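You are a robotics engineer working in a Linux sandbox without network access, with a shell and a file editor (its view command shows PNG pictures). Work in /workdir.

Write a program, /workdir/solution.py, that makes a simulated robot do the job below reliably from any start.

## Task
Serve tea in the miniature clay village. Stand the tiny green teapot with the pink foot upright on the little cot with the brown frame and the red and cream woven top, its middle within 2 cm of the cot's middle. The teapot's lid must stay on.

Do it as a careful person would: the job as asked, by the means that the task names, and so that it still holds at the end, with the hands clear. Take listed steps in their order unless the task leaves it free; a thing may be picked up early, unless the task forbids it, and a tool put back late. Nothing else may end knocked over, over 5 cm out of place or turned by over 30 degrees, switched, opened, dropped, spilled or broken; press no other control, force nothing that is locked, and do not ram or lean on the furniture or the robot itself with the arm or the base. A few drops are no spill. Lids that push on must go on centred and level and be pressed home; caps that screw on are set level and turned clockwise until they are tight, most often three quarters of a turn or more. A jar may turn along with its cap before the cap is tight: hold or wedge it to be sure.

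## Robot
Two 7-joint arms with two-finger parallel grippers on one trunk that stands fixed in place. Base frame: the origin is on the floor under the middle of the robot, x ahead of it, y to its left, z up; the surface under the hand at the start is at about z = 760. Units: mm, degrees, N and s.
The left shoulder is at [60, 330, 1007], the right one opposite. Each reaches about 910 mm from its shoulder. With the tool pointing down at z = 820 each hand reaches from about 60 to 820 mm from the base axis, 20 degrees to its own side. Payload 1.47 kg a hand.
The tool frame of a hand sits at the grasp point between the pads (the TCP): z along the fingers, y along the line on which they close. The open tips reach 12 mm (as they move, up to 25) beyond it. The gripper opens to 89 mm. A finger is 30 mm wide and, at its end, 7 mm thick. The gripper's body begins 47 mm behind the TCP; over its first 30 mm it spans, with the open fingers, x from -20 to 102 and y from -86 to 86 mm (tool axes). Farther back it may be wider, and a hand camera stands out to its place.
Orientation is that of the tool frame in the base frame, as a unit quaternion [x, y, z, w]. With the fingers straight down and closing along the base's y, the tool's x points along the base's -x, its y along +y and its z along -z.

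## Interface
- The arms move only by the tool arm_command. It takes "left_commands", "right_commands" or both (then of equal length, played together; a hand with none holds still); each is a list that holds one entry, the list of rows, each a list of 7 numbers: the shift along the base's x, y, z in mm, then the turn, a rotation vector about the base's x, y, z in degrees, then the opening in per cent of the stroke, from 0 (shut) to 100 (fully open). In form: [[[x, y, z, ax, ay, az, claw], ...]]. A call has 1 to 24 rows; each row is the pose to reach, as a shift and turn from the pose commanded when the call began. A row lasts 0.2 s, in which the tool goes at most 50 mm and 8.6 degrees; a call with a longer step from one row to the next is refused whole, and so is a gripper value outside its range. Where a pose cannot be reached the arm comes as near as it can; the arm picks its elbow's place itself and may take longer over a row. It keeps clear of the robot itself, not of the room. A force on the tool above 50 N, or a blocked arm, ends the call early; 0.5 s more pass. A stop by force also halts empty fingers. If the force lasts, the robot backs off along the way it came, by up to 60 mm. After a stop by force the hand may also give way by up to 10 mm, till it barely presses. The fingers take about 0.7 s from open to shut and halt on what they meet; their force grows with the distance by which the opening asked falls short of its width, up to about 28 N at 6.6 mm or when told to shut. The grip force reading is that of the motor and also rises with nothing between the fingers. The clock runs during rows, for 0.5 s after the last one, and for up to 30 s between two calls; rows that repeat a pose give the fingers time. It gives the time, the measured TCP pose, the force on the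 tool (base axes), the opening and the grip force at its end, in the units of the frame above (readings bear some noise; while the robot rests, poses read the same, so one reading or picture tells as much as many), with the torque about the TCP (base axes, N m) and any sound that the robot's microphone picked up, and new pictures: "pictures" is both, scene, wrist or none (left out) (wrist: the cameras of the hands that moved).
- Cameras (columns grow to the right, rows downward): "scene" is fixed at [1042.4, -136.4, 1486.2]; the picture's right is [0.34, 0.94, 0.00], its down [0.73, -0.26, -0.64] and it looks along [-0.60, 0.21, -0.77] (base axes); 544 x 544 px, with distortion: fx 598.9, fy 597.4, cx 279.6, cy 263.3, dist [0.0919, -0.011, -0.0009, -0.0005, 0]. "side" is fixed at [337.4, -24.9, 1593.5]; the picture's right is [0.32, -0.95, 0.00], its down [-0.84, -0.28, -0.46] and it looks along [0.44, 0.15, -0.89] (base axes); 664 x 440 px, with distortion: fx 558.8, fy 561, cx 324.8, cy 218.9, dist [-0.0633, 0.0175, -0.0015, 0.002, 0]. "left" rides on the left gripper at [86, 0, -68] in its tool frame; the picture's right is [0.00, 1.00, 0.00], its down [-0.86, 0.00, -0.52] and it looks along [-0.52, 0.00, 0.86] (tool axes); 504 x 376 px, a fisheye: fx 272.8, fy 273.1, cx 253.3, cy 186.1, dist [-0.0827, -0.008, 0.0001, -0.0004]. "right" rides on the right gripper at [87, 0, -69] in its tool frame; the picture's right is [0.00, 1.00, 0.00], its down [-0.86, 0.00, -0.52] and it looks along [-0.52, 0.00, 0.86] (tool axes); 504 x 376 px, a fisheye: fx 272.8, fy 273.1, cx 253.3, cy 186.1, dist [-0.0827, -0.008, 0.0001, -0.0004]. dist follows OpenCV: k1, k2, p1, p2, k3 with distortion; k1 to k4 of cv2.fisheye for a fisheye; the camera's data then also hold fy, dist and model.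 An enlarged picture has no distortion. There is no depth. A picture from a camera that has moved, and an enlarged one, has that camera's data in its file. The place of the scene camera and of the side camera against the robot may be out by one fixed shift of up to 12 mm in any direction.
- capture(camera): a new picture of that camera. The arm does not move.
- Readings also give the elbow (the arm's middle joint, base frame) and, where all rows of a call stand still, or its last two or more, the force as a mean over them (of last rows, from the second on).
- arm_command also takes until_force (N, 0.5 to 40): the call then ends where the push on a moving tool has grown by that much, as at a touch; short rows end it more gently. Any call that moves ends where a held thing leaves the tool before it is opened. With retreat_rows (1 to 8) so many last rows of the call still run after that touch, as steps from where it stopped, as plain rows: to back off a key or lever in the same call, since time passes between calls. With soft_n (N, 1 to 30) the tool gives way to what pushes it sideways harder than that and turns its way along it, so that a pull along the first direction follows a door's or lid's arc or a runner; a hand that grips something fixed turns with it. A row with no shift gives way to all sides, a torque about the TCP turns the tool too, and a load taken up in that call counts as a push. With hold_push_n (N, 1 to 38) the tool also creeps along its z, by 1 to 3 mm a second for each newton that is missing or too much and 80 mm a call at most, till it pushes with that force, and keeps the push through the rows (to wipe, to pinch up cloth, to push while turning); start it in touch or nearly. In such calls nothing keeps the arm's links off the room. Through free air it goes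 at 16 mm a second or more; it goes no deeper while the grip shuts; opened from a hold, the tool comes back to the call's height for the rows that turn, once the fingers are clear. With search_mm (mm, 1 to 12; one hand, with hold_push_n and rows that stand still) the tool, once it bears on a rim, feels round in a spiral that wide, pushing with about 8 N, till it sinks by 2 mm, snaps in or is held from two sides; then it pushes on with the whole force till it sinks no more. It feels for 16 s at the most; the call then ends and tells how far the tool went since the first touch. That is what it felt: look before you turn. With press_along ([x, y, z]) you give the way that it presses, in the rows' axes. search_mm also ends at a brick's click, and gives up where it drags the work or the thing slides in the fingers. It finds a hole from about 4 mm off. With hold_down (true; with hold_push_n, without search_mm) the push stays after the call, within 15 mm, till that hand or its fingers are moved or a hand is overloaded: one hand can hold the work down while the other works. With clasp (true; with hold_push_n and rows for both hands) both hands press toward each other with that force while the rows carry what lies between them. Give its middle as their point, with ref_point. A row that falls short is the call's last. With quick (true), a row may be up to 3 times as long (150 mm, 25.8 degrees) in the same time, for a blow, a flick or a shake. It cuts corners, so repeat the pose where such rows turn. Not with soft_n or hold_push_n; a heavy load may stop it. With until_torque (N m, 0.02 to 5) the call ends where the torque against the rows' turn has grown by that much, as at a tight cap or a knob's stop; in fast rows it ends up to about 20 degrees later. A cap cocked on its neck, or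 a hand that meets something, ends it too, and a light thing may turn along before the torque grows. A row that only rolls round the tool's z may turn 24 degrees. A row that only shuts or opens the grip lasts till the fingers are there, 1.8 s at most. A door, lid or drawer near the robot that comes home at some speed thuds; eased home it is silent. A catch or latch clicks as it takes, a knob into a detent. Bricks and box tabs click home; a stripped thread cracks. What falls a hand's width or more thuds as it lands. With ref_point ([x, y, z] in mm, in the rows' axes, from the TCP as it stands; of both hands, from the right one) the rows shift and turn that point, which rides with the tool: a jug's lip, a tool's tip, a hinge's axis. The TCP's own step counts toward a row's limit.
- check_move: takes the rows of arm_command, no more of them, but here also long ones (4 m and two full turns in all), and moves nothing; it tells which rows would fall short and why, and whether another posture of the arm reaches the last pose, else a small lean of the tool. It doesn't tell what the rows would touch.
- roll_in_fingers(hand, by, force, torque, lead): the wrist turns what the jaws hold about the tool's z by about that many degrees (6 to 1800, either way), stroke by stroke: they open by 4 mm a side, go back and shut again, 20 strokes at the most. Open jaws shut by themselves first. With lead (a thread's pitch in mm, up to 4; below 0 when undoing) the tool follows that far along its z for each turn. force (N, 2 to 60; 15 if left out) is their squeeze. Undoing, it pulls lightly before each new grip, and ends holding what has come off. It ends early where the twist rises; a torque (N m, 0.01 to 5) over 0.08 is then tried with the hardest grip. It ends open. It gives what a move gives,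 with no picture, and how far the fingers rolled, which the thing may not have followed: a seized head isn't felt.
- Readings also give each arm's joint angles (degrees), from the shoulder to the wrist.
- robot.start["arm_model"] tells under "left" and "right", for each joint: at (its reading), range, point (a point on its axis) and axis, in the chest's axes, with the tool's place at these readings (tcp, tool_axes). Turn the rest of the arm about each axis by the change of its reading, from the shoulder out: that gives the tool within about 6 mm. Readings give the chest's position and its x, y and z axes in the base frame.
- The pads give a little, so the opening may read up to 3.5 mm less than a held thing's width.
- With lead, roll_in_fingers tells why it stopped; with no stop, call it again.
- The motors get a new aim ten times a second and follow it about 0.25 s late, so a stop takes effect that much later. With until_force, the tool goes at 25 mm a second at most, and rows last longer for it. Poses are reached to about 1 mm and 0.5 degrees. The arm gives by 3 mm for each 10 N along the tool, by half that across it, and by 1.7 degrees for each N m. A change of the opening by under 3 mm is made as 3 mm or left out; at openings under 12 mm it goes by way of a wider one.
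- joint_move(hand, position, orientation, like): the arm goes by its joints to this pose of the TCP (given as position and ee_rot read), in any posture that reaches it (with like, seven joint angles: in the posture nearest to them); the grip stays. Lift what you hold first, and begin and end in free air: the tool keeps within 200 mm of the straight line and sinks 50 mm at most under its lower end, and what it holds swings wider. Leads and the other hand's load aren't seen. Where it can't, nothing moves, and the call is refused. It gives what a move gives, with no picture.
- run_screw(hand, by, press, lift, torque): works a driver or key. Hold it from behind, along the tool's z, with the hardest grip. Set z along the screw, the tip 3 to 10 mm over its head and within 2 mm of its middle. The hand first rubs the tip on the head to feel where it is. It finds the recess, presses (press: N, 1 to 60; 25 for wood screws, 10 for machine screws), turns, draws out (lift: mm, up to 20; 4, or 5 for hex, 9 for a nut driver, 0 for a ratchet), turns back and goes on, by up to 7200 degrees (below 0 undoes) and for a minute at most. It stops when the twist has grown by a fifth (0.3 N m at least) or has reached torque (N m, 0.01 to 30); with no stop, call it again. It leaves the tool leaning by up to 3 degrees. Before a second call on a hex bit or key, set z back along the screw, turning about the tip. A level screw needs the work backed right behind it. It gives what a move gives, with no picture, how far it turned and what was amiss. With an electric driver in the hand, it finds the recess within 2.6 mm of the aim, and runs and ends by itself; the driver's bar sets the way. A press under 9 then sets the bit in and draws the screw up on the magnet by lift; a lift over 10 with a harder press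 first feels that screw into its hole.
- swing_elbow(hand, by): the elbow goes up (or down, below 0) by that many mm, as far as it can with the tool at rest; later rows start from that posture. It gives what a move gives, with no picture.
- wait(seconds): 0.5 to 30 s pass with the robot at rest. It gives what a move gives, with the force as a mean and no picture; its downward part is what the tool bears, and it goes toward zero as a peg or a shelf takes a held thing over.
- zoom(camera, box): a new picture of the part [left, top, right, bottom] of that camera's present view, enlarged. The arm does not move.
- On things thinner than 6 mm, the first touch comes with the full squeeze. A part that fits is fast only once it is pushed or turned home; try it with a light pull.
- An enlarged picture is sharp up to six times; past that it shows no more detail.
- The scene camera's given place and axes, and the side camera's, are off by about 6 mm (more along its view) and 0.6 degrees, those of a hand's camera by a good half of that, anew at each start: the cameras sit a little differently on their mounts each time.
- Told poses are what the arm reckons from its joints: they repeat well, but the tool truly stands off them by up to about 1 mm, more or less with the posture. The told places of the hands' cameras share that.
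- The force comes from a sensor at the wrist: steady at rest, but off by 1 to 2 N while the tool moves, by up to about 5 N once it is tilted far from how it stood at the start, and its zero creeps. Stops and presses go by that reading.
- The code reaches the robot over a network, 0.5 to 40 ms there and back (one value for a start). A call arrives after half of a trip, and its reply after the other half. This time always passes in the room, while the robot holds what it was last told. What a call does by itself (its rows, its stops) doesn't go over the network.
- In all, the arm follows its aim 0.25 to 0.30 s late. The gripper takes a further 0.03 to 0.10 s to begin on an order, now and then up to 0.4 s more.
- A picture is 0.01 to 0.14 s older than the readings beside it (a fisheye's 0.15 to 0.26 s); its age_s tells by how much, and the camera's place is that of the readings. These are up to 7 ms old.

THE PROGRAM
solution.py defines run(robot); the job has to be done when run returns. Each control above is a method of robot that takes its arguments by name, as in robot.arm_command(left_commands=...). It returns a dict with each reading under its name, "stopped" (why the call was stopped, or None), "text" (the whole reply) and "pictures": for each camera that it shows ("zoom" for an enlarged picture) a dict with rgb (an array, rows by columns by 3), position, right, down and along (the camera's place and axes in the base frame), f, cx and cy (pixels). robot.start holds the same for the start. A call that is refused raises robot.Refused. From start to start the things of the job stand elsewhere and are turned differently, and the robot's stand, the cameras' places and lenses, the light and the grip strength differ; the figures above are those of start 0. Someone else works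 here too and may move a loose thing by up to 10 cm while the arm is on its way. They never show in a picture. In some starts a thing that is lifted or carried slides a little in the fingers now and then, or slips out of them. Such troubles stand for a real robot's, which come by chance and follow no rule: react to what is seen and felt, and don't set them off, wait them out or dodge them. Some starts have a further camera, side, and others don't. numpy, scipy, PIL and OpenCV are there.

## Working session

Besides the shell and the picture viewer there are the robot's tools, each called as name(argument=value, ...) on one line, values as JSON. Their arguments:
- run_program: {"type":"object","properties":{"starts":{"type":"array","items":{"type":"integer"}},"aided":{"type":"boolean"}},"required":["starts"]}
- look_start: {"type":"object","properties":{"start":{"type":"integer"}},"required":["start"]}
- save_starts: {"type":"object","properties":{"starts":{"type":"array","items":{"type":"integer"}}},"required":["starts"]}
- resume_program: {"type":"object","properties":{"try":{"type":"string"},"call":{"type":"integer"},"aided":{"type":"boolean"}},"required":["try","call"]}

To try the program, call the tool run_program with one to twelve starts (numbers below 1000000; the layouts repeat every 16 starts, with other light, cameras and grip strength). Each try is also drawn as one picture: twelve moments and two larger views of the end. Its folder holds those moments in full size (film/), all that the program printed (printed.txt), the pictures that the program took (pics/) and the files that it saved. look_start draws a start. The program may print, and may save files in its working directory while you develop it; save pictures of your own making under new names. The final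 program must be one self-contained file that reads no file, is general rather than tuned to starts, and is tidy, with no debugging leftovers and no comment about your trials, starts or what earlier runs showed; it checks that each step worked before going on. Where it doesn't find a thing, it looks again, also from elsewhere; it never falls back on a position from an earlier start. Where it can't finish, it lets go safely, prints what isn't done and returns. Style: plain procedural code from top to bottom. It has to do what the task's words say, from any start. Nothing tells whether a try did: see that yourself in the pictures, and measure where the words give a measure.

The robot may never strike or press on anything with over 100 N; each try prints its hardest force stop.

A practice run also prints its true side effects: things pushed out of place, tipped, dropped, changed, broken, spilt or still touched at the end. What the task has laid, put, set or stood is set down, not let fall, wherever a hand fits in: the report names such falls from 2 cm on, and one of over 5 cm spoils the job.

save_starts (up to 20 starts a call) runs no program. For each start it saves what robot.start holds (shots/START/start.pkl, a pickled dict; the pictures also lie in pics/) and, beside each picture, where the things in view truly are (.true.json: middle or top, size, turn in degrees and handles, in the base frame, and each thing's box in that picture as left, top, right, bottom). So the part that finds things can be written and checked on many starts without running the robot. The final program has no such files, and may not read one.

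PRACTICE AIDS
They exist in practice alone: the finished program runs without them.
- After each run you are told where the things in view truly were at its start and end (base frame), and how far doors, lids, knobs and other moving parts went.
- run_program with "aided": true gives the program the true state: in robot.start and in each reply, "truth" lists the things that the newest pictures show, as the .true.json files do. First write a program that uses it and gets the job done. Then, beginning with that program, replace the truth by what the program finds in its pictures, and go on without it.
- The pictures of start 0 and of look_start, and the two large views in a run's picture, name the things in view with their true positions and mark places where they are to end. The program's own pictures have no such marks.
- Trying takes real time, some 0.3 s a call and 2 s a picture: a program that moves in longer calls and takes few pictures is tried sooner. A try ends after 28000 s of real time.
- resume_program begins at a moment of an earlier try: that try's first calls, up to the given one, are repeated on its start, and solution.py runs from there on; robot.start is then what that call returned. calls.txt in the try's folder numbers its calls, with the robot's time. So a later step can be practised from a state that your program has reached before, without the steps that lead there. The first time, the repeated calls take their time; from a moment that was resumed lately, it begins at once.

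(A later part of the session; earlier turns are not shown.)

```bash
cd /workdir && ls && ls dev && cat dev/build.sh && wc -l dev/main.py && cat dev/main.py
```

```text
dev
hm.png
pics
runs
shots
solution.py
start0
aided.py
build.sh
data.py
ed.py
hm.py
hooks.py
hv.py
lib.py
m1.py
main.py
main_v1.py
ox.py
reach.py
see.py
sum.sh
sumlog.py
t1.py
t2.py
t3.py
t4.py
x_drop.py
x_false.py
x_h.py
x_once.py
x_tmp.py
x_views.py
#!/bin/bash
cd /workdir
if [ "$1" = final ]; then grep -v -E '^\s*(LOG|KEEP)\(' dev/main.py > solution.py; else cat dev/main.py dev/hooks.py $2 > solution.py; fi
python3 -c "import ast;ast.parse(open('solution.py').read())"
757 dev/main.py
"""Stand the little clay teapot upright on the woven cot.

The hands lean forward with their cameras on top, so that the cameras look down between the
fingers. The fingers' lowest corners take the teapot by its belly, just above the foot and clear
of the lid. A hand's place is given as a stance (x, y, z, heading, lean), where x, y, z is the
place at which the foot of a held teapot would be.
"""
import cv2
import numpy as np
from scipy import ndimage
from scipy.spatial.transform import Rotation

UP = np.array([0.0, 0.0, 1.0])
TABLE = 760.0
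COT_TOP = TABLE + 15.3
SIDES = {"left": 1, "right": -1}

# Colours as (red - green, green - blue) over the brightness; the bare table is (0, 0).
PINK, GREEN, CORAL = (0.51, -0.22), (0.07, 0.25), (0.33, 0.03)
BROWN, WEAVE = (0.24, 0.10), (0.14, 0.05)

FINGER_CORNER = np.array([-15.0, 0.0, 25.0])  # tool frame
GRIP_HEIGHT = 8.0  # of that corner over the underside of the foot
OPEN, GRIP = 42.0, 15.0  # per cent; GRIP is narrower than the belly but wider than the lid
LOW, HIGH, HOVER = TABLE + 8.0, TABLE + 28.0, COT_TOP + 8.0  # the foot over the table, the cot's posts and its top
LOOKOUTS = [(560, 230, 985, -35, 66), (560, 150, 920, -15, 68), (700, 140, 970, -35, 45), (720, 270, 950, -60, 60)]
POSTURE = [-70, 45, 90, 130, 35, 0, -90]  # joint angles well away from the joints' limits
MAP_X, MAP_Y = np.arange(400.0, 1020.0, 3.0), np.arange(-480.0, 480.0, 3.0)


class Unfinished(Exception):
    """The job can't be taken any further."""


# ---------------------------------------------------------------- shapes

def grid(xs, ys, z):
    x, y = np.meshgrid(xs, ys, indexing="ij")
    return np.stack([x, y, np.full(x.shape, float(z))], -1)


def yawed(degrees):
    return Rotation.from_euler("z", degrees, degrees=True)


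def resample(line, step):
    line = np.asarray(line, float)
    run_length = np.r_[0, np.cumsum(np.linalg.norm(np.diff(line, axis=0), axis=1))]
    at = np.linspace(0, run_length[-1], int(run_length[-1] / step) + 2)
    return np.column_stack([np.interp(at, run_length, column) for column in line.T])


def lathe(profile):
    """Points on the surface that a (radius, height) profile sweeps round the z axis."""
    rings = []
    for radius, height in resample(profile, 0.3):
        a = np.linspace(0, 2 * np.pi, int(20 * radius) + 4)
        rings.append(np.column_stack([radius * np.cos(a), radius * np.sin(a), np.full(len(a), height)]))
    return np.vstack(rings)


def tube(line):
    """Points on a rod along a line of (x, y, z, radius)."""
    k = np.arange(120) + 0.5
    z = 1 - k / 60
    ball = np.column_stack([np.sqrt(1 - z * z) * np.cos(2.4 * k), np.sqrt(1 - z * z) * np.sin(2.4 * k), z])
    return np.vstack([row[:3] + row[3] * ball for row in resample(line, 0.5)])


def shape(parts, **sizes):
    """A model from (name, colour, points) parts; label 0 is the table round it."""
    return dict(sizes,
                names=["table"] + [name for name, _, _ in parts],
                palette=np.array([(0, 0)] + [colour for _, colour, _ in parts], np.float32),
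                points=np.vstack([points for _, _, points in parts]),
                labels=np.concatenate([np.full(len(part[2]), k + 1) for k, part in enumerate(parts)]))


def teapot_shape():
    """Origin under the middle of the foot, spout along x."""
    spout = [(7.5, 0, 9.5, 2.6), (11, 0, 13, 2.8), (13, 0, 17, 2.2), (15, 0, 20, 1.6), (18, 0, 22, 1.1)]
    handle = [(-8, 0, 10, 1.2), (-12, 0, 10.5, 1.2), (-13.7, 0, 16, 1.2), (-12, 0, 21, 1.2), (-8, 0, 21, 1.2)]
    return shape([
        ("foot", PINK, lathe([(9, 0), (11.3, 1.2), (12, 3.2), (11.2, 5.2), (8.5, 6.4), (4, 6)])),
        ("belly", GREEN, lathe([(4, 6), (6.8, 8.5), (8, 12), (8.2, 15), (7.8, 18), (7, 20.3)])),
        ("rim", CORAL, lathe([(7, 20.2), (8.3, 21.2), (8.2, 22.4), (7, 23.1), (6.1, 22.6)])),
        ("lid", GREEN, lathe([(6.1, 22.8), (6.1, 24.6), (4.6, 25.8), (4.6, 27), (3, 28.3), (1.2, 28.9)])),
        ("knob", PINK, lathe([(1.2, 28.9), (1.5, 30.2), (1, 31.6), (0, 32)])),
        ("spout", GREEN, tube(spout)),
        ("handle", GREEN, tube(handle)),
    ], middle=14.0, radius=26.0, pixel=0.4, blur=0.5, border=1.5, period=360, sure=0.92)


def cot_shape():
    """Origin on the table under the middle, long side along x."""
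    corners = [(27, 15), (-27, 15), (-27, -15), (27, -15)]
    return shape([
        ("posts", BROWN, np.vstack([tube([(x, y, 2, 2), (x, y, 16.5, 2.4)]) for x, y in corners])),
        ("frame", BROWN, tube([(x, y, 13, 1.7) for x, y in corners + corners[:1]])),
        ("weave", WEAVE, grid(np.arange(-24, 24.1, 0.5), np.arange(-15, 15.1, 0.5), 15).reshape(-1, 3)),
    ], middle=14.0, radius=44.0, pixel=0.8, blur=1.4, border=5.0, period=180, sure=0.89)


def hand_shape():
    """Tool-frame points on the underside of the half open hand: fingers, links, body and its box."""
    strips = [([(15, 25), (-15, 25), (-15, 8)], 26), ([(-15, 8), (-15, -10)], 30), ([(-18, -10), (-20, -50)], 56),
              ([(-20, -50), (-38, -120), (-45, -200)], 52), ([(-30, -76), (-57, -78), (-57, -122)], 18)]
    return np.array([(x, y, z) for line, half in strips for x, z in resample(line, 6)
                     for y in np.linspace(-half, half, half // 3)])


TEAPOT, COT, HAND = teapot_shape(), cot_shape(), hand_shape()


# ---------------------------------------------------------------- reading pictures

def project(picture, points):
    """Pixels of base-frame points; what the lens can't see lands far outside the picture."""
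    rays = np.asarray(points, float) - picture["position"]
    x, y, z = (rays @ np.asarray(picture[axis]) for axis in ("right", "down", "along"))
    side = np.hypot(x, y) + 1e-9
    angle = np.arctan2(side, z)
    k = picture.get("dist")
    a, b, widest = x / np.maximum(z, 1), y / np.maximum(z, 1), 1.15
    if picture.get("model") == "fisheye":
        bent = angle * (1 + k[0] * angle**2 + k[1] * angle**4 + k[2] * angle**6 + k[3] * angle**8)
        a, b, widest = x / side * bent, y / side * bent, 1.0
    elif k is not None:
        r2 = a * a + b * b
        radial = 1 + k[0] * r2 + k[1] * r2**2 + k[4] * r2**3
        a, b, widest = (a * radial + 2 * k[2] * a * b + k[3] * (r2 + 2 * a * a),
                        b * radial + 2 * k[3] * a * b + k[2] * (r2 + 2 * b * b), 0.85)
    pixels = np.stack([picture["f"] * a + picture["cx"], picture.get("fy", picture["f"]) * b + picture["cy"]], -1)
    return np.where((angle < widest)[..., None], pixels, -1000.0)


def sample(picture, points, blur=0.0):
    """The picture's colours at a 2-D array of points, black where it doesn't show them."""
    rgb = picture["rgb"].astype(np.float32)
    if blur > 0.4:
        rgb = cv2.GaussianBlur(rgb, (0, 0), blur)
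    pixels = project(picture, points).astype(np.float32)
    return cv2.remap(rgb, pixels[..., 0], pixels[..., 1], cv2.INTER_LINEAR)


def table_colour(picture):
    """The colour that the bare table has in this picture, which stands for white."""
    rgb = sample(picture, grid(np.arange(520, 860, 6), np.arange(-330, 330, 6), TABLE)).reshape(-1, 3)
    rgb = rgb[rgb.sum(1) > 0]
    if len(rgb) < 50:
        rgb = picture["rgb"].reshape(-1, 3)
    brightness = rgb.sum(1)
    return np.maximum(np.median(rgb[brightness >= 0.6 * np.percentile(brightness, 75)], axis=0), 1.0)


def to_chroma(rgb):
    """Chroma of white-balanced colours, and which of them are black (a finger, or nothing at all)."""
    chroma = (rgb[..., :2] - rgb[..., 1:]) / (rgb.sum(-1, keepdims=True) + 0.15)
    black = (rgb.max(-1) < 0.5) & (np.linalg.norm(chroma, axis=-1) < 0.14)
    return chroma.astype(np.float32), black


def read_colours(picture, points, blur=0.0):
    return to_chroma(sample(picture, points, blur) / picture["white"])


def likeness(chroma, colour):
    """From 0 to 1: how nearly the chroma has the hue of a colour, and is strong enough to tell."""
    size = np.linalg.norm(colour)
    strength = np.linalg.norm(chroma, axis=-1)
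    hue = chroma @ np.asarray(colour) / (size * strength + 1e-6)
    return np.clip((hue - 0.78) / 0.15, 0, 1) * np.clip(3 * strength / size - 0.5, 0, 1)


def painted_out(picture, model, thing, colour):
    """A copy of the picture with a thing painted over."""
    pixels = project(picture, yawed(thing["yaw"]).apply(model["points"][::20]) + thing["spot"])
    pixels = pixels[pixels[:, 0] > -1000]
    rgb = np.ascontiguousarray(picture["rgb"]).copy()
    if len(pixels):
        outline = cv2.convexHull(np.rint(pixels).astype(np.int32))
        colour = [float(value) for value in colour]
        cv2.fillConvexPoly(rgb, outline, colour)
        cv2.polylines(rgb, [outline], True, colour, 7)
    return dict(picture, rgb=rgb)


def facing_plane(picture, model, spot, half):
    """A square of points through the model's middle that faces the camera, and its axes."""
    middle = spot + model["middle"] * UP
    along = middle - picture["position"]
    along /= np.linalg.norm(along)
    across = np.cross(picture["down"], along)
    across /= np.linalg.norm(across)
    down = np.cross(along, across)
    steps = np.arange(-half, half + 1) * model["pixel"]
    return middle + steps[None, :, None] * across + steps[:, None, None] * down, np.array([down, across, along])


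def render(picture, model, spot, turn, axes):
    """Which part of the model the camera would see at each point of the facing plane."""
    half = int(model["radius"] / model["pixel"])
    sight = spot + model["middle"] * UP - picture["position"]
    rays = (turn.apply(model["points"] - model["middle"] * UP) + sight) @ axes.T
    order = np.argsort(-rays[:, 2])
    cells = np.rint(rays[order, :2] / rays[order, 2:] * np.linalg.norm(sight) / model["pixel"]).astype(int)
    cells = np.clip(cells + half, 0, 2 * half)
    labels = np.zeros((2 * half + 1, 2 * half + 1), np.uint8)
    labels[cells[:, 0], cells[:, 1]] = model["labels"][order]
    return labels


def match(picture, model, spot, turns, span, least_shown=0.7):
    """Slide the model over the picture in each turn, up to span mm from spot, leaving out what is black.

    Returns the best correlation, the model's origin there (as high as spot) and the index of the turn.
    """
    eye, pixel = picture["position"], model["pixel"]
    half = int(model["radius"] / pixel)
    plane, axes = facing_plane(picture, model, spot, half + int(span / pixel))
    source_pixel = np.linalg.norm(spot - eye) / picture["f"]
    chroma, black = read_colours(picture, plane, model["blur"] / source_pixel)
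    shown = (~black).astype(np.float32)
    chroma *= shown[..., None]
    energy = (chroma**2).sum(-1)
    blur = np.hypot(model["blur"], 0.7 * source_pixel) / pixel
    border = cv2.getStructuringElement(cv2.MORPH_ELLIPSE, (2 * int(model["border"] / pixel) + 1,) * 2)
    best = (-1.0, spot, 0)
    for index, turn in enumerate(turns):
        labels = render(picture, model, spot, turn, axes)
        mask = cv2.dilate((labels > 0).astype(np.float32), border)
        image = cv2.GaussianBlur(model["palette"][labels], (0, 0), blur) * mask[..., None]
        own = (image**2).sum(-1)
        least = least_shown * own.sum()
        seen = np.maximum(cv2.matchTemplate(energy, mask, cv2.TM_CCORR), 0.2 * least)
        expected = np.maximum(cv2.matchTemplate(shown, own, cv2.TM_CCORR), least)
        score = cv2.matchTemplate(chroma, image, cv2.TM_CCORR) / np.sqrt(seen * expected)
        row, column = np.unravel_index(score.argmax(), score.shape)
        if score[row, column] > best[0]:
            ray = plane[row + half, column + half] - eye
            middle = eye + ray * (spot[2] + model["middle"] - eye[2]) / ray[2]
            best = (float(score[row, column]), middle - model["middle"] * UP, index)
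    return best


def part_colours(picture, model, spot, turn):
    """The chroma that the picture shows on each part of the model."""
    plane, axes = facing_plane(picture, model, spot, int(model["radius"] / model["pixel"]))
    chroma, black = read_colours(picture, plane, 1.0)
    labels = render(picture, model, spot, turn, axes)
    return {name: chroma[(labels == label) & ~black] for label, name in enumerate(model["names"])}


def share(chroma, colour):
    return float(likeness(chroma, colour).mean()) if len(chroma) else 0.0


def recognise(picture, model, spot, span, least_shown=0.7):
    """The thing standing upright near spot (its spot and yaw), or None if the picture doesn't show it."""
    yaws = np.arange(0, model["period"], 15.0)
    _, spot, index = match(picture, model, spot, [yawed(yaw) for yaw in yaws], span, least_shown)
    yaws = yaws[index] + np.arange(-9, 10, 3.0)
    score, spot, index = match(picture, model, spot, [yawed(yaw) for yaw in yaws], 4, least_shown)
    parts = part_colours(picture, model, spot, yawed(yaws[index]))
    thing = {"spot": spot, "yaw": yaws[index], "score": score, "eye": picture["position"]}
    if model is TEAPOT:
        thing["lid_on"] = share(parts["knob"], PINK) > 0.2 and share(parts["lid"], GREEN) > 0.5
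        green = np.vstack([parts["belly"], parts["lid"], parts["spout"]])
        genuine = score > 0.86 and share(parts["foot"], PINK) > 0.6 and share(green, GREEN) > 0.5
        LOG("pot", score, spot, yaws[index], share(parts["foot"], PINK), share(green, GREEN), share(parts["knob"], PINK), share(parts["lid"], GREEN), genuine)
    else:
        redness = parts["weave"] @ np.array([1.0, -1.0])
        cream, red = np.percentile(redness, [20, 85]) if len(redness) > 100 else (0, 0)
        genuine = score > 0.82 and red - cream > 0.17 and cream < 0.3 * red
        LOG("cot", score, spot, yaws[index], cream, red, len(redness), genuine)
    return thing if genuine else None


def candidates(picture, model):
    """Places on the table whose colours hint at the model, the likeliest first."""
    points = grid(np.arange(380, 1020, 2), np.arange(-520, 520, 2), TABLE + model["middle"])
    chroma, _ = read_colours(picture, points)
    if model is TEAPOT:
        pink, green = (ndimage.gaussian_filter(likeness(chroma, colour), 4) for colour in (PINK, GREEN))
        hint = np.sqrt(pink * green)
    else:
        warm = likeness(chroma, WEAVE)
        hint = ndimage.gaussian_filter(warm, 5) - 1.5 * ndimage.gaussian_filter(warm, 18)
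    peaks = (hint == ndimage.maximum_filter(hint, 15)) & (hint > 0.015)
    spots = points[peaks][np.argsort(-hint[peaks])][:20] - model["middle"] * UP
    turns = [yawed(yaw) for yaw in range(0, 180, 180 if model is TEAPOT else 30)]
    fits = sorted((match(picture, model, spot, turns, 14) for spot in spots), key=lambda fit: -fit[0])
< truncated lines 332-458 >
...rn dict(teapot, spot=on_cot if abs(offset[0]) < 28 and abs(offset[1]) < 17 else on_table)


def apart(first, second):
    return float(np.linalg.norm(first[:2] - second[:2]))


# ---------------------------------------------------------------- moving

def measured_pose(job, hand):
    return np.array(job["now"][hand + "_position"], float), Rotation.from_quat(job["now"][hand + "_ee_rot"])


def measured_stance(job, hand):
    position, rotation = measured_pose(job, hand)
    heading, pitch, _ = rotation.as_euler("ZYX", degrees=True)
    return np.r_[position + rotation.apply(FINGER_CORNER) - GRIP_HEIGHT * UP, heading, -pitch]


def send(job, hand, rows, **stops):
    """Run the rows; True if they ran to their end."""
    rows = [[float(value) for value in row] for row in rows]
    job["now"] = job["robot"].arm_command(**{hand + "_commands": [rows]}, **stops)
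    return not job["now"]["stopped"]


def straight_way(start, goal, step):
    """Stances from start to goal, about step mm apart, easing in and out."""
    length = max(np.linalg.norm(goal[:3] - start[:3]), 6 * np.linalg.norm(goal[3:] - start[3:]))
    shares = np.linspace(0, 1, min(int(length / step) + 3, 24))[1:]
    return start + np.r_[(1 - np.cos(np.pi * shares)) / 2, 1][:, None] * (goal - start)


def follow(job, hand, way):
    """Go through the stances; False if stopped on the way."""
    position, rotation = measured_pose(job, hand)
    return send(job, hand, [[*(place - position), *(turn * rotation.inv()).as_rotvec(degrees=True), job["claw"][hand]]
                            for place, turn in map(tool_pose, way)])


def glide(job, hand, goal, step=30.0):
    return follow(job, hand, straight_way(measured_stance(job, hand), goal, step))


def arrive(job, hand, goal, step, within=2.0):
    """Glide to a stance and trim what is left; True if the hand ends within so many mm and degrees of it."""
    for _ in range(3):
        if not glide(job, hand, goal, step):
            return False
        error = np.abs(measured_stance(job, hand) - goal).max()
        if error < within / 2:
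            break
    return error < within


def rise_to(job, hand, level, step=15.0):
    stance = measured_stance(job, hand)
    return stance[2] > level - 1 or glide(job, hand, np.r_[stance[:2], level, stance[3:]], step)


def swing(job, hand, goal):
    """Go by the joints to a stance high over the table, if possible into the usual posture."""
    position, rotation = tool_pose(goal)
    pose = {"hand": hand, "position": position.tolist(), "orientation": rotation.as_quat().tolist()}
    try:
        job["now"] = job["robot"].joint_move(like=POSTURE, **pose)
    except job["robot"].Refused:
        job["now"] = job["robot"].joint_move(**pose)
    if job["now"]["stopped"]:
        raise Unfinished("the %s arm was stopped on its way to a lookout" % hand)


def set_fingers(job, hand, claw, rows):
    openings = np.linspace(job["claw"][hand], claw, rows + 1)[1:]
    job["claw"][hand] = claw
    send(job, hand, [[0, 0, 0, 0, 0, 0, opening] for opening in [*openings, claw]])


def holding(job, hand):
    return job["claw"][hand] == GRIP and 15 < job["now"][hand + "_grip_width"] < 27


def lower_to_touch(job, hand, lowest):
    """Creep down until something bears the load; False if nothing has by the lowest level."""
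    touched_at = np.inf
    for _ in range(12):
        level = measured_stance(job, hand)[2]
        if level < lowest + 1:
            break
        rows = [[0, 0, -down, 0, 0, 0, job["claw"][hand]] for down in np.arange(1.0, min(level - lowest + 1, 24.5))]
        if not send(job, hand, rows, until_force=2.5):
            level = measured_stance(job, hand)[2]
            if not holding(job, hand):
                break
            if touched_at - level < 1.0:
                return True
            touched_at = level
    return False


def let_go(job, hand):
    set_fingers(job, hand, OPEN, 5)
    rise_to(job, hand, measured_stance(job, hand)[2] + 45, 8.0)


# ---------------------------------------------------------------- looking

def calibrated(job, camera, picture):
    position = np.array(picture["position"], float)
    if job["shifts"].get(camera):
        position += measured_pose(job, camera)[1].apply(np.median(job["shifts"][camera], axis=0))
    return dict(picture, position=position)


def look(job, camera, calibrate=False):
    picture = job["robot"].capture(camera=camera)["pictures"][camera]
    if calibrate:
        shift = camera_shift(picture, *measured_pose(job, camera), job["now"][camera + "_grip_width"])
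        if shift is not None:
            job["shifts"].setdefault(camera, []).append(shift)
    picture = calibrated(job, camera, picture)
    return dict(picture, white=table_colour(picture))


def look_closely(job, camera, model, spot, span, picture=None):
    """An enlarged picture of the surroundings of spot, or None if the camera doesn't show it."""
    picture = picture or look(job, camera)
    size = np.array(picture["rgb"].shape[1::-1])
    pixel = project(picture, spot + model["middle"] * UP)
    if (pixel < 0).any() or (pixel > size).any():
        return None
    half = int(np.clip(picture["f"] * (model["radius"] + span) / np.linalg.norm(spot - picture["position"]), 30, 170))
    corner = np.clip(pixel - half, 0, size - 2 * half).astype(int)
    reply = job["robot"].zoom(camera=camera, box=[*corner.tolist(), *(corner + 2 * half).tolist()])
    return dict(calibrated(job, camera, reply["pictures"]["zoom"]), white=picture["white"])


def check(job, camera, model, spot, span, picture=None, teapot=None):
    """The thing, if the camera shows it within span mm of spot; a teapot that stands there is left out."""
    enlarged = look_closely(job, camera, model, spot, span, picture)
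    if enlarged and teapot and apart(teapot["spot"], spot) < 45:
        teapot = recognise(enlarged, TEAPOT, teapot["spot"], 24) or teapot
        return recognise(painted_out(enlarged, TEAPOT, teapot, (0, 0, 0)), model, spot, span, 0.3)
    return enlarged and recognise(enlarged, model, spot, span)


def search(job, model, cameras, pictures=None, teapot=None):
    """Look for the thing with one camera after the other, till one shows it beyond doubt."""
    for camera in cameras:
        picture = pictures[camera] if pictures else look(job, camera)
        for spot in candidates(picture, model)[:3]:
            thing = check(job, camera, model, spot, 12, picture, teapot)
            if thing and thing["score"] > model["sure"]:
                return thing
    return None


def lookout(hand, number=0):
    return np.array(LOOKOUTS[number], float) * [1, SIDES[hand], 1, SIDES[hand], 1]


def withdraw(job, hand):
    if not (rise_to(job, hand, TABLE + 120) and glide(job, hand, lookout(hand))):
        raise Unfinished("the %s hand was stopped on its way back" % hand)


def survey(job):
    """Find the teapot and the cot, and map what else stands about."""
    teapot, cot, pictures = None, None, []
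    for number in range(len(LOOKOUTS)):
        for hand in SIDES:
            swing(job, hand, lookout(hand, number))
            if job["claw"][hand] != OPEN:
                set_fingers(job, hand, OPEN, 2)
        views = {hand: look(job, hand, calibrate=True) for hand in SIDES}
        pictures += views.values()
        teapot = teapot or search(job, TEAPOT, SIDES, views)
        cot = cot or search(job, COT, SIDES, views, teapot)
    for hand in SIDES:
        swing(job, hand, lookout(hand))
    teapot = teapot or search(job, TEAPOT, job["fixed cameras"])
    cot = cot or search(job, COT, job["fixed cameras"], None, teapot)
    if not (teapot and cot):
        raise Unfinished("the cot is not to be seen" if teapot else "the teapot is not to be seen standing upright")
    teapot = seated(teapot, cot)
    heights = {"carry": height_map(pictures, [(TEAPOT, teapot), (COT, cot)])}
    on_table = teapot["spot"][2] < TABLE + 1
    heights["grasp"] = height_map(pictures, [(TEAPOT, teapot)]) if on_table else heights["carry"]
    KEEP("survey", pictures=pictures, teapot=teapot, cot=cot, heights=heights)
    return teapot, cot, heights


def held_teapot(picture, stance, yaw):
    """The teapot in the fingers, with its forward tilt; None if the picture doesn't show it there."""
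    yaws = yaw + np.arange(-50, 51, 10)
    _, spot, index = match(picture, TEAPOT, stance[:3], [yawed(value) for value in yaws], 12, 0.4)
    sideways = yawed(stance[3]).apply([0, 1, 0])
    tilts = np.arange(-36, 37, 3.0)
    turns = [Rotation.from_rotvec(tilt * sideways, degrees=True) * yawed(yaws[index]) for tilt in tilts]
    score, spot, best = match(picture, TEAPOT, spot, turns, 6, 0.4)
    LOG("held", score, yawed(-stance[3]).apply(spot - stance[:3]), yaws[index] - stance[3], tilts[best])
    return {"spot": spot, "yaw": yaws[index], "tilt": tilts[best]} if score > 0.7 else None


# ---------------------------------------------------------------- the job

def pick_up(job, hand, teapot, cot, heading, lean):
    """Close in on the teapot, looking at each stage, and take it; None if it has moved or isn't held."""
    planned = teapot["spot"]
    for up, back, span in ((120, 50, 30), (42, 15, 10)):
        goal = stance_at(teapot["spot"], heading, lean, up, back)
        if not glide(job, hand, goal, 25):
            return None
        teapot = check(job, hand, TEAPOT, teapot["spot"], span)
        if not teapot:
            return None
        teapot = seated(teapot, cot)
        if apart(teapot["spot"], planned) > 22:
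            return None
    if not arrive(job, hand, stance_at(teapot["spot"], heading, lean, 28), 10, 3):
        return None
    for _ in range(2):
        teapot = check(job, hand, TEAPOT, teapot["spot"], 8)
        if not teapot or apart(teapot["spot"], measured_stance(job, hand)) > 5:
            return None
        if not arrive(job, hand, stance_at(teapot["spot"], heading, lean), 7):
            return None
    set_fingers(job, hand, GRIP, 6)
    return teapot if holding(job, hand) else None


def carry(job, hand, goal, heights, cot=None):
    """Take the teapot to over goal, as low as the cot and the other things allow, since a fall would throw its lid."""
    way = straight_way(measured_stance(job, hand), goal, 12)
    way[:, 2] = HIGH
    if cot:
        way[:, 2] = np.interp([apart(stance, cot["spot"]) for stance in way], [8, 14, 54, 75], [HOVER, HIGH, HIGH, LOW])
    way[:, 2] += [crowding(heights, stance, True) for stance in way]
    rows = np.arange(len(way))
    way[:, 2] = (way[:, 2] - 12 * np.abs(rows[:, None] - rows)).max(1)
    LOG("carry", [int(z - TABLE) for z in way[:, 2]])
    return rise_to(job, hand, way[0, 2], 6) and follow(job, hand, way) and holding(job, hand)


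def put_on_cot(job, hand, teapot, cot, heights):
    """Bring the teapot over the cot and lower it till the cot bears it; False if that didn't come about."""
    stance = measured_stance(job, hand)
    lean, yaw_in_hand, off_centre = stance[4], teapot["yaw"] - stance[3], np.zeros(3)
    for _ in range(4):
        top = np.r_[cot["spot"][:2], COT_TOP] - off_centre
        cost, heading = best_heading(hand, top, lean, heights, cot["yaw"], 60)
        if cost == np.inf or not carry(job, hand, stance_at(top, heading, lean), heights, cot):
            return False
        stance = measured_stance(job, hand)
        picture = look_closely(job, hand, COT, stance[:3], 20)
        held = held_teapot(picture, stance, stance[3] + yaw_in_hand)
        if not held:
            return False
        beneath = recognise(painted_out(picture, TEAPOT, held, (0, 0, 0)), COT, cot["spot"], 22, 0.15)
        off_centre = held["spot"] - stance[:3]
        upright_lean = np.clip(lean + held["tilt"], 30, 64)
        if abs(upright_lean - lean) > 10:
            lean = upright_lean
        elif beneath and apart(beneath["spot"], held["spot"]) < 5:
            return lower_to_touch(job, hand, COT_TOP - 5)
        cot = beneath or search(job, COT, [*SIDES, *job["fixed cameras"]])
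        if not cot:
            return False
    return False


def put_on_table(job, hand, cot, heights):
    """Stand the teapot on a free place, from where either hand can take it anew."""
    stance = measured_stance(job, hand)
    spot = bare_spot(heights, cot)
    _, heading = best_heading(hand, spot, stance[4], heights, stance[3], 90)
    carry(job, hand, stance_at(spot, heading, stance[4]), heights)
    if holding(job, hand):
        lower_to_touch(job, hand, TABLE - 5)


def in_place(teapot, cot):
    LOG("served", apart(teapot["spot"], cot["spot"]))
    return teapot["spot"][2] > TABLE + 1 and apart(teapot["spot"], cot["spot"]) < 12


def inspect(job, hand):
    """Draw the hand well clear and look back; the teapot if it stands in the middle of the cot, else None."""
    stance = measured_stance(job, hand)
    below = np.r_[stance[:2], TABLE]
    glide(job, hand, stance_at(below, stance[3], stance[4], 125, 45), 20)
    picture = look_closely(job, hand, COT, below, 12)
    teapot = picture and recognise(picture, TEAPOT, np.r_[stance[:2], COT_TOP], 20)
    cot = teapot and recognise(painted_out(picture, TEAPOT, teapot, (0, 0, 0)), COT, below, 16, 0.3)
    return teapot if cot and in_place(teapot, cot) else None


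def try_to_serve(job):
    """One whole attempt; the teapot as last seen on the cot, or None if it isn't there yet."""
    teapot, cot, heights = survey(job)
    if in_place(teapot, cot):
        return teapot
    hand, heading, lean = plan_grasp(list(job["shifts"]), teapot, cot, heights, job["tried"])
    job["tried"].append((hand, lean, teapot["spot"]))
    teapot = pick_up(job, hand, teapot, cot, heading, lean)
    placed = teapot and put_on_cot(job, hand, teapot, cot, heights["carry"])
    if not placed and holding(job, hand):
        put_on_table(job, hand, cot, heights["carry"])
    let_go(job, hand)
    teapot = inspect(job, hand) if placed else None
    if not teapot:
        withdraw(job, hand)
    return teapot


def give_up(job):
    """Set down whatever is held and open the fingers."""
    for hand in SIDES:
        if job["claw"][hand] == GRIP:
            lower_to_touch(job, hand, TABLE - 5)
            let_go(job, hand)


def run(robot):
    job = {"robot": robot, "now": robot.start, "claw": dict.fromkeys(SIDES, 100.0), "shifts": {}, "tried": [],
           "fixed cameras": [name for name in ("scene", "side") if name in robot.start["pictures"]]}
    try:
        for _ in range(6):
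            teapot = try_to_serve(job)
            if teapot:
                break
        else:
            raise Unfinished("the teapot doesn't stand in the middle of the cot")
        if not teapot["lid_on"]:
            raise Unfinished("the teapot stands on the cot, but its lid isn't on")
        print("The teapot stands on the cot with its lid on.")
    except (Unfinished, robot.Refused) as reason:
        print("Not done:", reason)
        give_up(job)
```

```bash
cd /workdir && cat dev/sum.sh && bash dev/sum.sh 020 | head -250
```

```text
#!/bin/bash
for d in $(ls -dv /workdir/runs/$1_start*); do echo -n "$(basename $d): "; grep -E '^(plan|carry|held|served)|False|REFUSED' $d/log.txt | tr '\n' ';'; echo; done
020_start35: served 121.66;plan 1.84 left -66.66 44 0.00 32.75;carry [8, 8, 8, 8, 8, 20, 28, 28, 28, 23, 23, 23, 23];held 0.90 [-0.0,-0.4,0.0] 340.15 0.00;served 3.66;
020_start36: served 121.88;plan 1.44 left -69.95 48 0.00 18.48;carry [8, 8, 8, 8, 8, 20, 28, 28, 28, 23, 23, 23, 23];held 0.92 [0.8,0.4,0.0] 342.31 0.00;served 1.46;
020_start37: served 124.60;plan 1.29 left -69.69 48 0.00 24.47;carry [8, 8, 8, 8, 8, 11, 23, 28, 28, 28, 23, 23, 23, 23];held 0.91 [-0.0,0.4,0.0] 342.91 0.00;carry [23, 23, 23];held 0.91 [-0.0,0.8,0.0] 342.91 0.00;served 1.14;
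020_start38: cot 0.86 [874.4,415.9,760.0] 102.00 0.18 0.18 1571 False;cot 0.78 [865.9,-99.2,760.0] 165.00 0.03 0.15 1333 False;served 293.42;plan 2.06 left -66.75 44 0.00 29.62;carry [8, 8, 8, 8, 8, 8, 8, 8, 8, 8, 8, 8, 8, 8, 8, 20, 28, 28, 28, 26, 23, 23, 23, 23];held 0.93 [0.0,0.0,0.0] 339.91 0.00;carry [23, 23, 23, 23];held 0.92 [0.0,0.0,0.0] 339.91 0.00;served 0.57;
020_start39: served 314.10;plan 1.36 left -69.86 48 0.00 18.83;carry [8, 8, 8, 8, 8, 8, 8, 8, 8, 8, 8, 8, 8, 8, 8, 16, 28, 28, 28, 27, 23, 23, 23, 23];held 0.92 [-0.4,-0.0,0.0] 342.85 0.00;served 3.30;
020_start40: cot 0.86 [868.0,414.3,760.0] 102.00 0.17 0.18 1602 False;cot 0.78 [864.5,-97.5,760.0] 165.00 0.02 0.15 1347 False;served 274.51;plan 2.05 left -66.75 44 0.00 31.35;carry [8, 8, 8, 8, 8, 8, 8, 8, 8, 8, 8, 8, 8, 8, 11, 23, 28, 28, 28, 25, 23, 23, 23, 23];held 0.92 [0.0,0.4,0.0] 339.98 0.00;served 1.70;
020_start41: served 155.88;plan 1.08 left -71.31 44 0.00 58.02;carry [8, 8, 8, 8, 8, 8, 10, 22, 28, 28, 28, 23, 23, 23, 23];held 0.92 [0.0,0.0,0.0] 344.41 0.00;carry [23, 23, 23];held 0.92 [0.4,0.0,0.0] 344.41 0.00;served 0.57;
020_start43: cot 0.86 [873.1,416.1,760.0] 99.00 0.18 0.19 1583 False;cot 0.79 [929.5,-3.1,760.0] 90.00 0.18 0.21 1361 False;cot 0.77 [863.1,-96.6,760.0] 165.00 0.02 0.14 1356 False;served 238.32;plan 1.85 left -66.75 44 0.00 31.24;carry [8, 8, 8, 8, 8, 8, 8, 8, 8, 8, 8, 8, 8, 14, 26, 28, 28, 28, 25, 23, 23, 23, 23];held 0.92 [-0.8,-0.0,0.0] 340.00 0.00;served 1.28;
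020_start44: served 193.48;plan 1.20 left -75.04 44 0.00 33.42;carry [8, 8, 8, 8, 8, 8, 8, 8, 8, 8, 18, 28, 28, 28, 27, 23, 23, 23, 23];held 0.91 [0.4,0.0,0.0] 348.44 0.00;served 3.42;
020_start74: served 239.96;plan 5.36 right 54.60 48 0.00 18.65;carry [28, 16, 8, 8, 8, 8, 8, 8, 8, 8, 8, 8, 8, 14, 26, 28, 28, 28, 25, 23, 23, 23, 23];held 0.92 [-0.8,0.4,0.0] 217.77 -6.00;served 2.69;
020_start90: served 241.23;plan 6.64 right 48.39 48 0.00 27.46;carry [8, 8, 8, 8, 8, 8, 8, 8, 8, 8, 8, 8, 8, 14, 26, 28, 28, 28, 25, 23, 23, 23, 23];held 0.92 [-0.4,-0.8,0.0] 214.93 0.00;served 2.36;
020_start106: served 239.81;plan 5.50 right 54.65 52 0.00 22.79;carry [36, 24, 12, 8, 8, 8, 8, 8, 8, 8, 8, 8, 8, 14, 26, 28, 28, 28, 25, 23, 23, 23, 23];held 0.90 [-0.8,-0.4,0.0] 208.88 0.00;served 1.45;
```

```bash
cd /workdir && sed -n 255,395p dev/main.py
```

```text
    return float(likeness(chroma, colour).mean()) if len(chroma) else 0.0


def recognise(picture, model, spot, span, least_shown=0.7):
    """The thing standing upright near spot (its spot and yaw), or None if the picture doesn't show it."""
    yaws = np.arange(0, model["period"], 15.0)
    _, spot, index = match(picture, model, spot, [yawed(yaw) for yaw in yaws], span, least_shown)
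    yaws = yaws[index] + np.arange(-9, 10, 3.0)
    score, spot, index = match(picture, model, spot, [yawed(yaw) for yaw in yaws], 4, least_shown)
    parts = part_colours(picture, model, spot, yawed(yaws[index]))
    thing = {"spot": spot, "yaw": yaws[index], "score": score, "eye": picture["position"]}
    if model is TEAPOT:
        thing["lid_on"] = share(parts["knob"], PINK) > 0.2 and share(parts["lid"], GREEN) > 0.5
        green = np.vstack([parts["belly"], parts["lid"], parts["spout"]])
        genuine = score > 0.86 and share(parts["foot"], PINK) > 0.6 and share(green, GREEN) > 0.5
        LOG("pot", score, spot, yaws[index], share(parts["foot"], PINK), share(green, GREEN), share(parts["knob"], PINK), share(parts["lid"], GREEN), genuine)
    else:
        redness = parts["weave"] @ np.array([1.0, -1.0])
        cream, red = np.percentile(redness, [20, 85]) if len(redness) > 100 else (0, 0)
        genuine = score > 0.82 and red - cream > 0.17 and cream < 0.3 * red
        LOG("cot", score, spot, yaws[index], cream, red, len(redness), genuine)
    return thing if genuine else None


def candidates(picture, model):
    """Places on the table whose colours hint at the model, the likeliest first."""
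    points = grid(np.arange(380, 1020, 2), np.arange(-520, 520, 2), TABLE + model["middle"])
    chroma, _ = read_colours(picture, points)
    if model is TEAPOT:
        pink, green = (ndimage.gaussian_filter(likeness(chroma, colour), 4) for colour in (PINK, GREEN))
        hint = np.sqrt(pink * green)
    else:
        warm = likeness(chroma, WEAVE)
        hint = ndimage.gaussian_filter(warm, 5) - 1.5 * ndimage.gaussian_filter(warm, 18)
    peaks = (hint == ndimage.maximum_filter(hint, 15)) & (hint > 0.015)
    spots = points[peaks][np.argsort(-hint[peaks])][:20] - model["middle"] * UP
    turns = [yawed(yaw) for yaw in range(0, 180, 180 if model is TEAPOT else 30)]
    fits = sorted((match(picture, model, spot, turns, 14) for spot in spots), key=lambda fit: -fit[0])
    return [spot for score, spot, _ in fits if score > 0.6]


def height_map(pictures, leave_out):
    """How high things may stand over the table: what is coloured or dark in every picture that shows it."""
    levels = np.arange(3.0, 100.0, 4.0)
    points = np.stack([grid(MAP_X, MAP_Y, TABLE + level) for level in levels])
    views, bare = np.zeros((2, *points.shape[:3]), int)
    for picture in pictures:
        for model, thing in leave_out:
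            picture = painted_out(picture, model, thing, picture["white"])
        above_gripper = picture["rgb"][:int(1.6 * picture["cy"])]
        chroma, black = to_chroma(cv2.blur(above_gripper, (2, 2)) / picture["white"])
        filled = black | (np.linalg.norm(chroma, axis=-1) > 0.12)
        where = np.moveaxis(project(picture, points)[..., ::-1], -1, 0)
        shown = ndimage.map_coordinates(filled + 1, where, order=0)
        views += shown > 0
        bare += shown == 1
    solids, _ = ndimage.label((views > 3) & (bare == 0))
    standing = np.isin(solids, solids[:4]) & (solids > 0)
    return ndimage.maximum_filter((standing * levels[:, None, None]).max(0), 5)


def camera_shift(picture, position, rotation, width):
    """How far a hand's camera sits off its told place (tool axes), from where it shows the fingertips."""
    across, ahead = np.arange(-38, 38, 0.2), np.arange(2, 42, 0.2)
    upper_face = grid(across, ahead, 15)[..., [2, 0, 1]]
    brightness = sample(picture, upper_face @ rotation.as_matrix().T + position).mean(-1)
    dark, light = np.percentile(brightness, [3, 60])
    labels, _ = ndimage.label(brightness < (dark + light) / 2)
    corners = []
    for side in (-1, 1):
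        roots = labels[np.abs(across - side * (width / 2 + 3)) < 6, 0]
        if not roots.any():
            return None
        finger = labels == np.bincount(roots[roots > 0]).argmax()
        length = np.where(finger, ahead, 0).max(1)
        tip = np.median(length[length > length.max() - 1.5])
        end = finger[:, (ahead > tip - 12) & (ahead < tip - 3)]
        if not end.any():
            return None
        corners.append((15, side * np.median(np.where(end, side * across[:, None], -99).max(0)), tip))
    first, second = np.array(corners)
    told = rotation.inv().apply(picture["position"] - position)
    scale = (width + 13.2) / max(second[1] - first[1], 1)
    shift = np.array([15, 0, 24]) - scale * ((first + second) / 2 - told) - told
    LOG("shift", shift, first[2] - second[2])
    return shift if abs(first[2] - second[2]) < 2 and np.linalg.norm(shift) < 18 else None


# ---------------------------------------------------------------- planning

def stance_at(spot, heading, lean, up=0.0, back=0.0):
    return np.r_[spot + up * UP - yawed(heading).apply([back, 0, 0]), heading, lean]


def tool_pose(stance):
    rotation = Rotation.from_euler("ZYX", [stance[3], -stance[4], 180], degrees=True)
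    return stance[:3] + GRIP_HEIGHT * UP - rotation.apply(FINGER_CORNER), rotation


def spare_reach(hand, stance):
    """How many mm the arm has left before it is stretched out."""
    position, rotation = tool_pose(stance)
    flange = rotation.inv().apply(position - [60, 330 * SIDES[hand], 1007]) - [0, 0, 247]
    return 649 - np.hypot(flange[2], np.hypot(flange[0], flange[1]) - 76)


def crowding(heights, stance, holding=False):
    """By how many mm the hand at this stance would have to rise to stay well clear of other things."""
    position, rotation = tool_pose(stance)
    points = rotation.apply(HAND) + position
    if holding:
        points = np.vstack([points, grid(np.arange(-14, 15, 7), np.arange(-14, 15, 7), 0).reshape(-1, 3) + stance[:3]])
    rows = np.clip(np.searchsorted(MAP_X, points[:, 0]), 0, len(MAP_X) - 1)
    columns = np.clip(np.searchsorted(MAP_Y, points[:, 1]), 0, len(MAP_Y) - 1)
    below = heights[rows, columns]
    return float(np.max(np.where(below > 0, TABLE + below + 14 - points[:, 2], 0), initial=0))


def best_heading(hand, spot, lean, heights, axis, slack):
    """Cost and heading of the stance at spot that is in reach, clear of things and most nearly along axis."""
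    outward = np.degrees(np.arctan2(spot[1] - 330 * SIDES[hand], spot[0] - 60))
    options = [(np.inf, outward)]
    for heading in outward + np.arange(-45, 46, 3):
        stance = stance_at(spot, heading, lean)
        spare = spare_reach(hand, stance)
        askew = abs((heading - axis + 90) % 180 - 90)
        if spare > 7 and askew < 3 * slack:
            cost = (askew / slack)**2 + max(0, 20 - spare) / 8 + crowding(heights, stance) / 3
            options.append((cost + abs(heading - outward) / 100, heading))
    return min(options)


def plan_grasp(hands, teapot, cot, heights, tried):
    """Hand, heading and lean: along the spout, best with a hand that also reaches the cot, and unlike failed tries."""
    options = [(np.inf, "", 0, 0)]
    for hand in hands:
        for lean in (40, 44, 48, 52, 56, 60):
            cost, heading = best_heading(hand, teapot["spot"], lean, heights["grasp"], teapot["yaw"], 19)
            onward, _ = best_heading(hand, np.r_[cot["spot"][:2], COT_TOP], lean, heights["carry"], heading, 90)
            cost += sum(1 + 2 * (lean == old_lean) for old_hand, old_lean, old_spot in tried
                        if old_hand == hand and apart(old_spot, teapot["spot"]) < 15)
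```

```bash
cd /workdir && cat dev/hooks.py dev/ed.py dev/x_drop.py dev/x_once.py; ls runs | tail -15; ls runs/020_start35; cat runs/020_start35/calls.txt | head -80; cat runs/020_start35/printed.txt
```

```text
import pickle as _pickle
_log = []
def _fmt(v):
    if isinstance(v, np.ndarray): return "[" + ",".join("%.1f" % x for x in v) + "]"
    if isinstance(v, (float, np.floating)): return "%.2f" % v
    return str(v)
def LOG(*a):
    with open("log.txt", "a") as f: f.write(" ".join(map(_fmt, a)) + "\n")
def KEEP(name, **kw):
    _log.append(1); _pickle.dump(kw, open("%s%d.pkl" % (name, len(_log)), "wb"))
class _Spy:
    def __init__(s, r): s.r, s.start, s.Refused, s.n, s.white = r, r.start, r.Refused, 0, None
    def __getattr__(s, name):
        def call(**kw):
            s.n += 1
            try: out = getattr(s.r, name)(**kw)
            except s.r.Refused as e: LOG("#%d" % s.n, name, "REFUSED", e); raise
            hand = kw.get("hand") or ("left" if "left_commands" in kw else "right" if "right_commands" in kw else None)
            tr = {t["name"]: t for t in out.get("truth", [])}
            t, c, l = tr.get("clay teapot"), tr.get("clay cot"), tr.get("clay teapot lid")
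            tt = "TRUE %s %s %s %s" % (t and (t["centre"], t["yaw"], t["tilt"]), l and l["centre"], c and c["top"], c and c["yaw"]) if tr else ""
            if hand: LOG("#%d" % s.n, name, hand, out["t"], measured_stance({"now": out}, hand), "w", out[hand + "_grip_width"], "F", out[hand + "_force"], "J", [int(a) for a in out[hand + "_joint angles"]], "elb", int(out[hand + "_elbow"][2]), out.get("sound", ""), (out["stopped"] or "")[:110])
            else: LOG("#%d" % s.n, name, kw.get("camera"), tt.replace(".0", ""))
            with open("texts.txt", "a") as f: f.write("#%d %s %s\n" % (s.n, name, out.get("text")))
            return out
        return call
_run = run
def run(robot):
    _run(_Spy(robot))
s=open('/workdir/dev/main.py').read()
def sub(a,b):
    global s
    assert s.count(a)==1,(a,s.count(a))
    s=s.replace(a,b)
def cut(a,b,new):
    global s
    i=s.index(a); j=s.index(b,i); s=s[:i]+new+s[j:]
def save(): open('/workdir/dev/main.py','w').write(s)
def _run(robot):
    job = {"robot": robot, "now": robot.start, "claw": dict.fromkeys(SIDES, 100.0), "shift": {}, "tried": [],
           "fixed cameras": []}
    for hand in SIDES:
        get_ready(job, hand)
    teapot, cot, heights = survey(job)
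    hand, heading, lean = plan_grasp(teapot, cot, heights, [])
    for drop in (3, 5, 7, 9, 12, 15, 19, 23):
        teapot = pick_up(job, hand, teapot, cot, heading, lean)
        if not teapot or not teapot["lid_on"]: break
        rise_to(job, hand, TABLE + drop, 6)
        send(job, hand, [[-6 * min(k, 4), 0, 0, 0, 0, 0, GRIP if k < 3 else OPEN] for k in range(1, 7)])
        job["claw"][hand] = OPEN
        s = measured_stance(job, hand)
        rise_to(job, hand, TABLE + 60)
        teapot = check(job, hand, TEAPOT, np.r_[s[:2], TABLE], 25)
        print("drop", drop, round(s[2] - TABLE, 1), teapot and teapot["lid_on"])
        if not teapot or not teapot["lid_on"]: break
_try = try_to_serve
def try_to_serve(job):
    if _try(job): return True
    raise Unfinished("first attempt failed")
019_start0
019_start6
019_start8
020_start106
020_start35
020_start36
020_start37
020_start38
020_start39
020_start40
020_start41
020_start43
020_start44
020_start74
020_start90
calls.txt
film
film.png
log.txt
pics
printed.txt
solution.py
survey1.pkl
texts.txt
1 3.6 s joint_move
2 5.1 s arm_command
3 8.9 s joint_move
4 10.5 s arm_command
5 10.5 s capture
6 10.5 s capture
7 10.9 s zoom
8 12.2 s zoom
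9 14.2 s joint_move
10 16.1 s joint_move
11 16.1 s capture
12 16.1 s capture
13 18.4 s joint_move
14 20.8 s joint_move
15 20.8 s capture
16 20.8 s capture
17 22.6 s joint_move
18 24.9 s joint_move
19 24.9 s capture
20 25.0 s capture
21 26.7 s joint_move
22 29.3 s joint_move
23 35.5 s arm_command
24 35.5 s capture
25 35.5 s zoom
26 37.6 s arm_command
27 37.6 s capture
28 37.6 s zoom
29 39.5 s arm_command
30 39.5 s capture
31 39.5 s zoom
32 41.5 s arm_command
33 41.5 s capture
34 41.6 s zoom
35 43.0 s arm_command
36 45.0 s arm_command
37 46.3 s arm_command
38 49.5 s arm_command
39 49.5 s capture
40 49.5 s zoom
41 52.8 s arm_command
42 54.0 s arm_command
43 55.7 s arm_command
44 57.9 s arm_command
45 59.6 s arm_command
46 59.6 s capture
47 59.6 s zoom
The teapot stands on the cot with its lid on.
```

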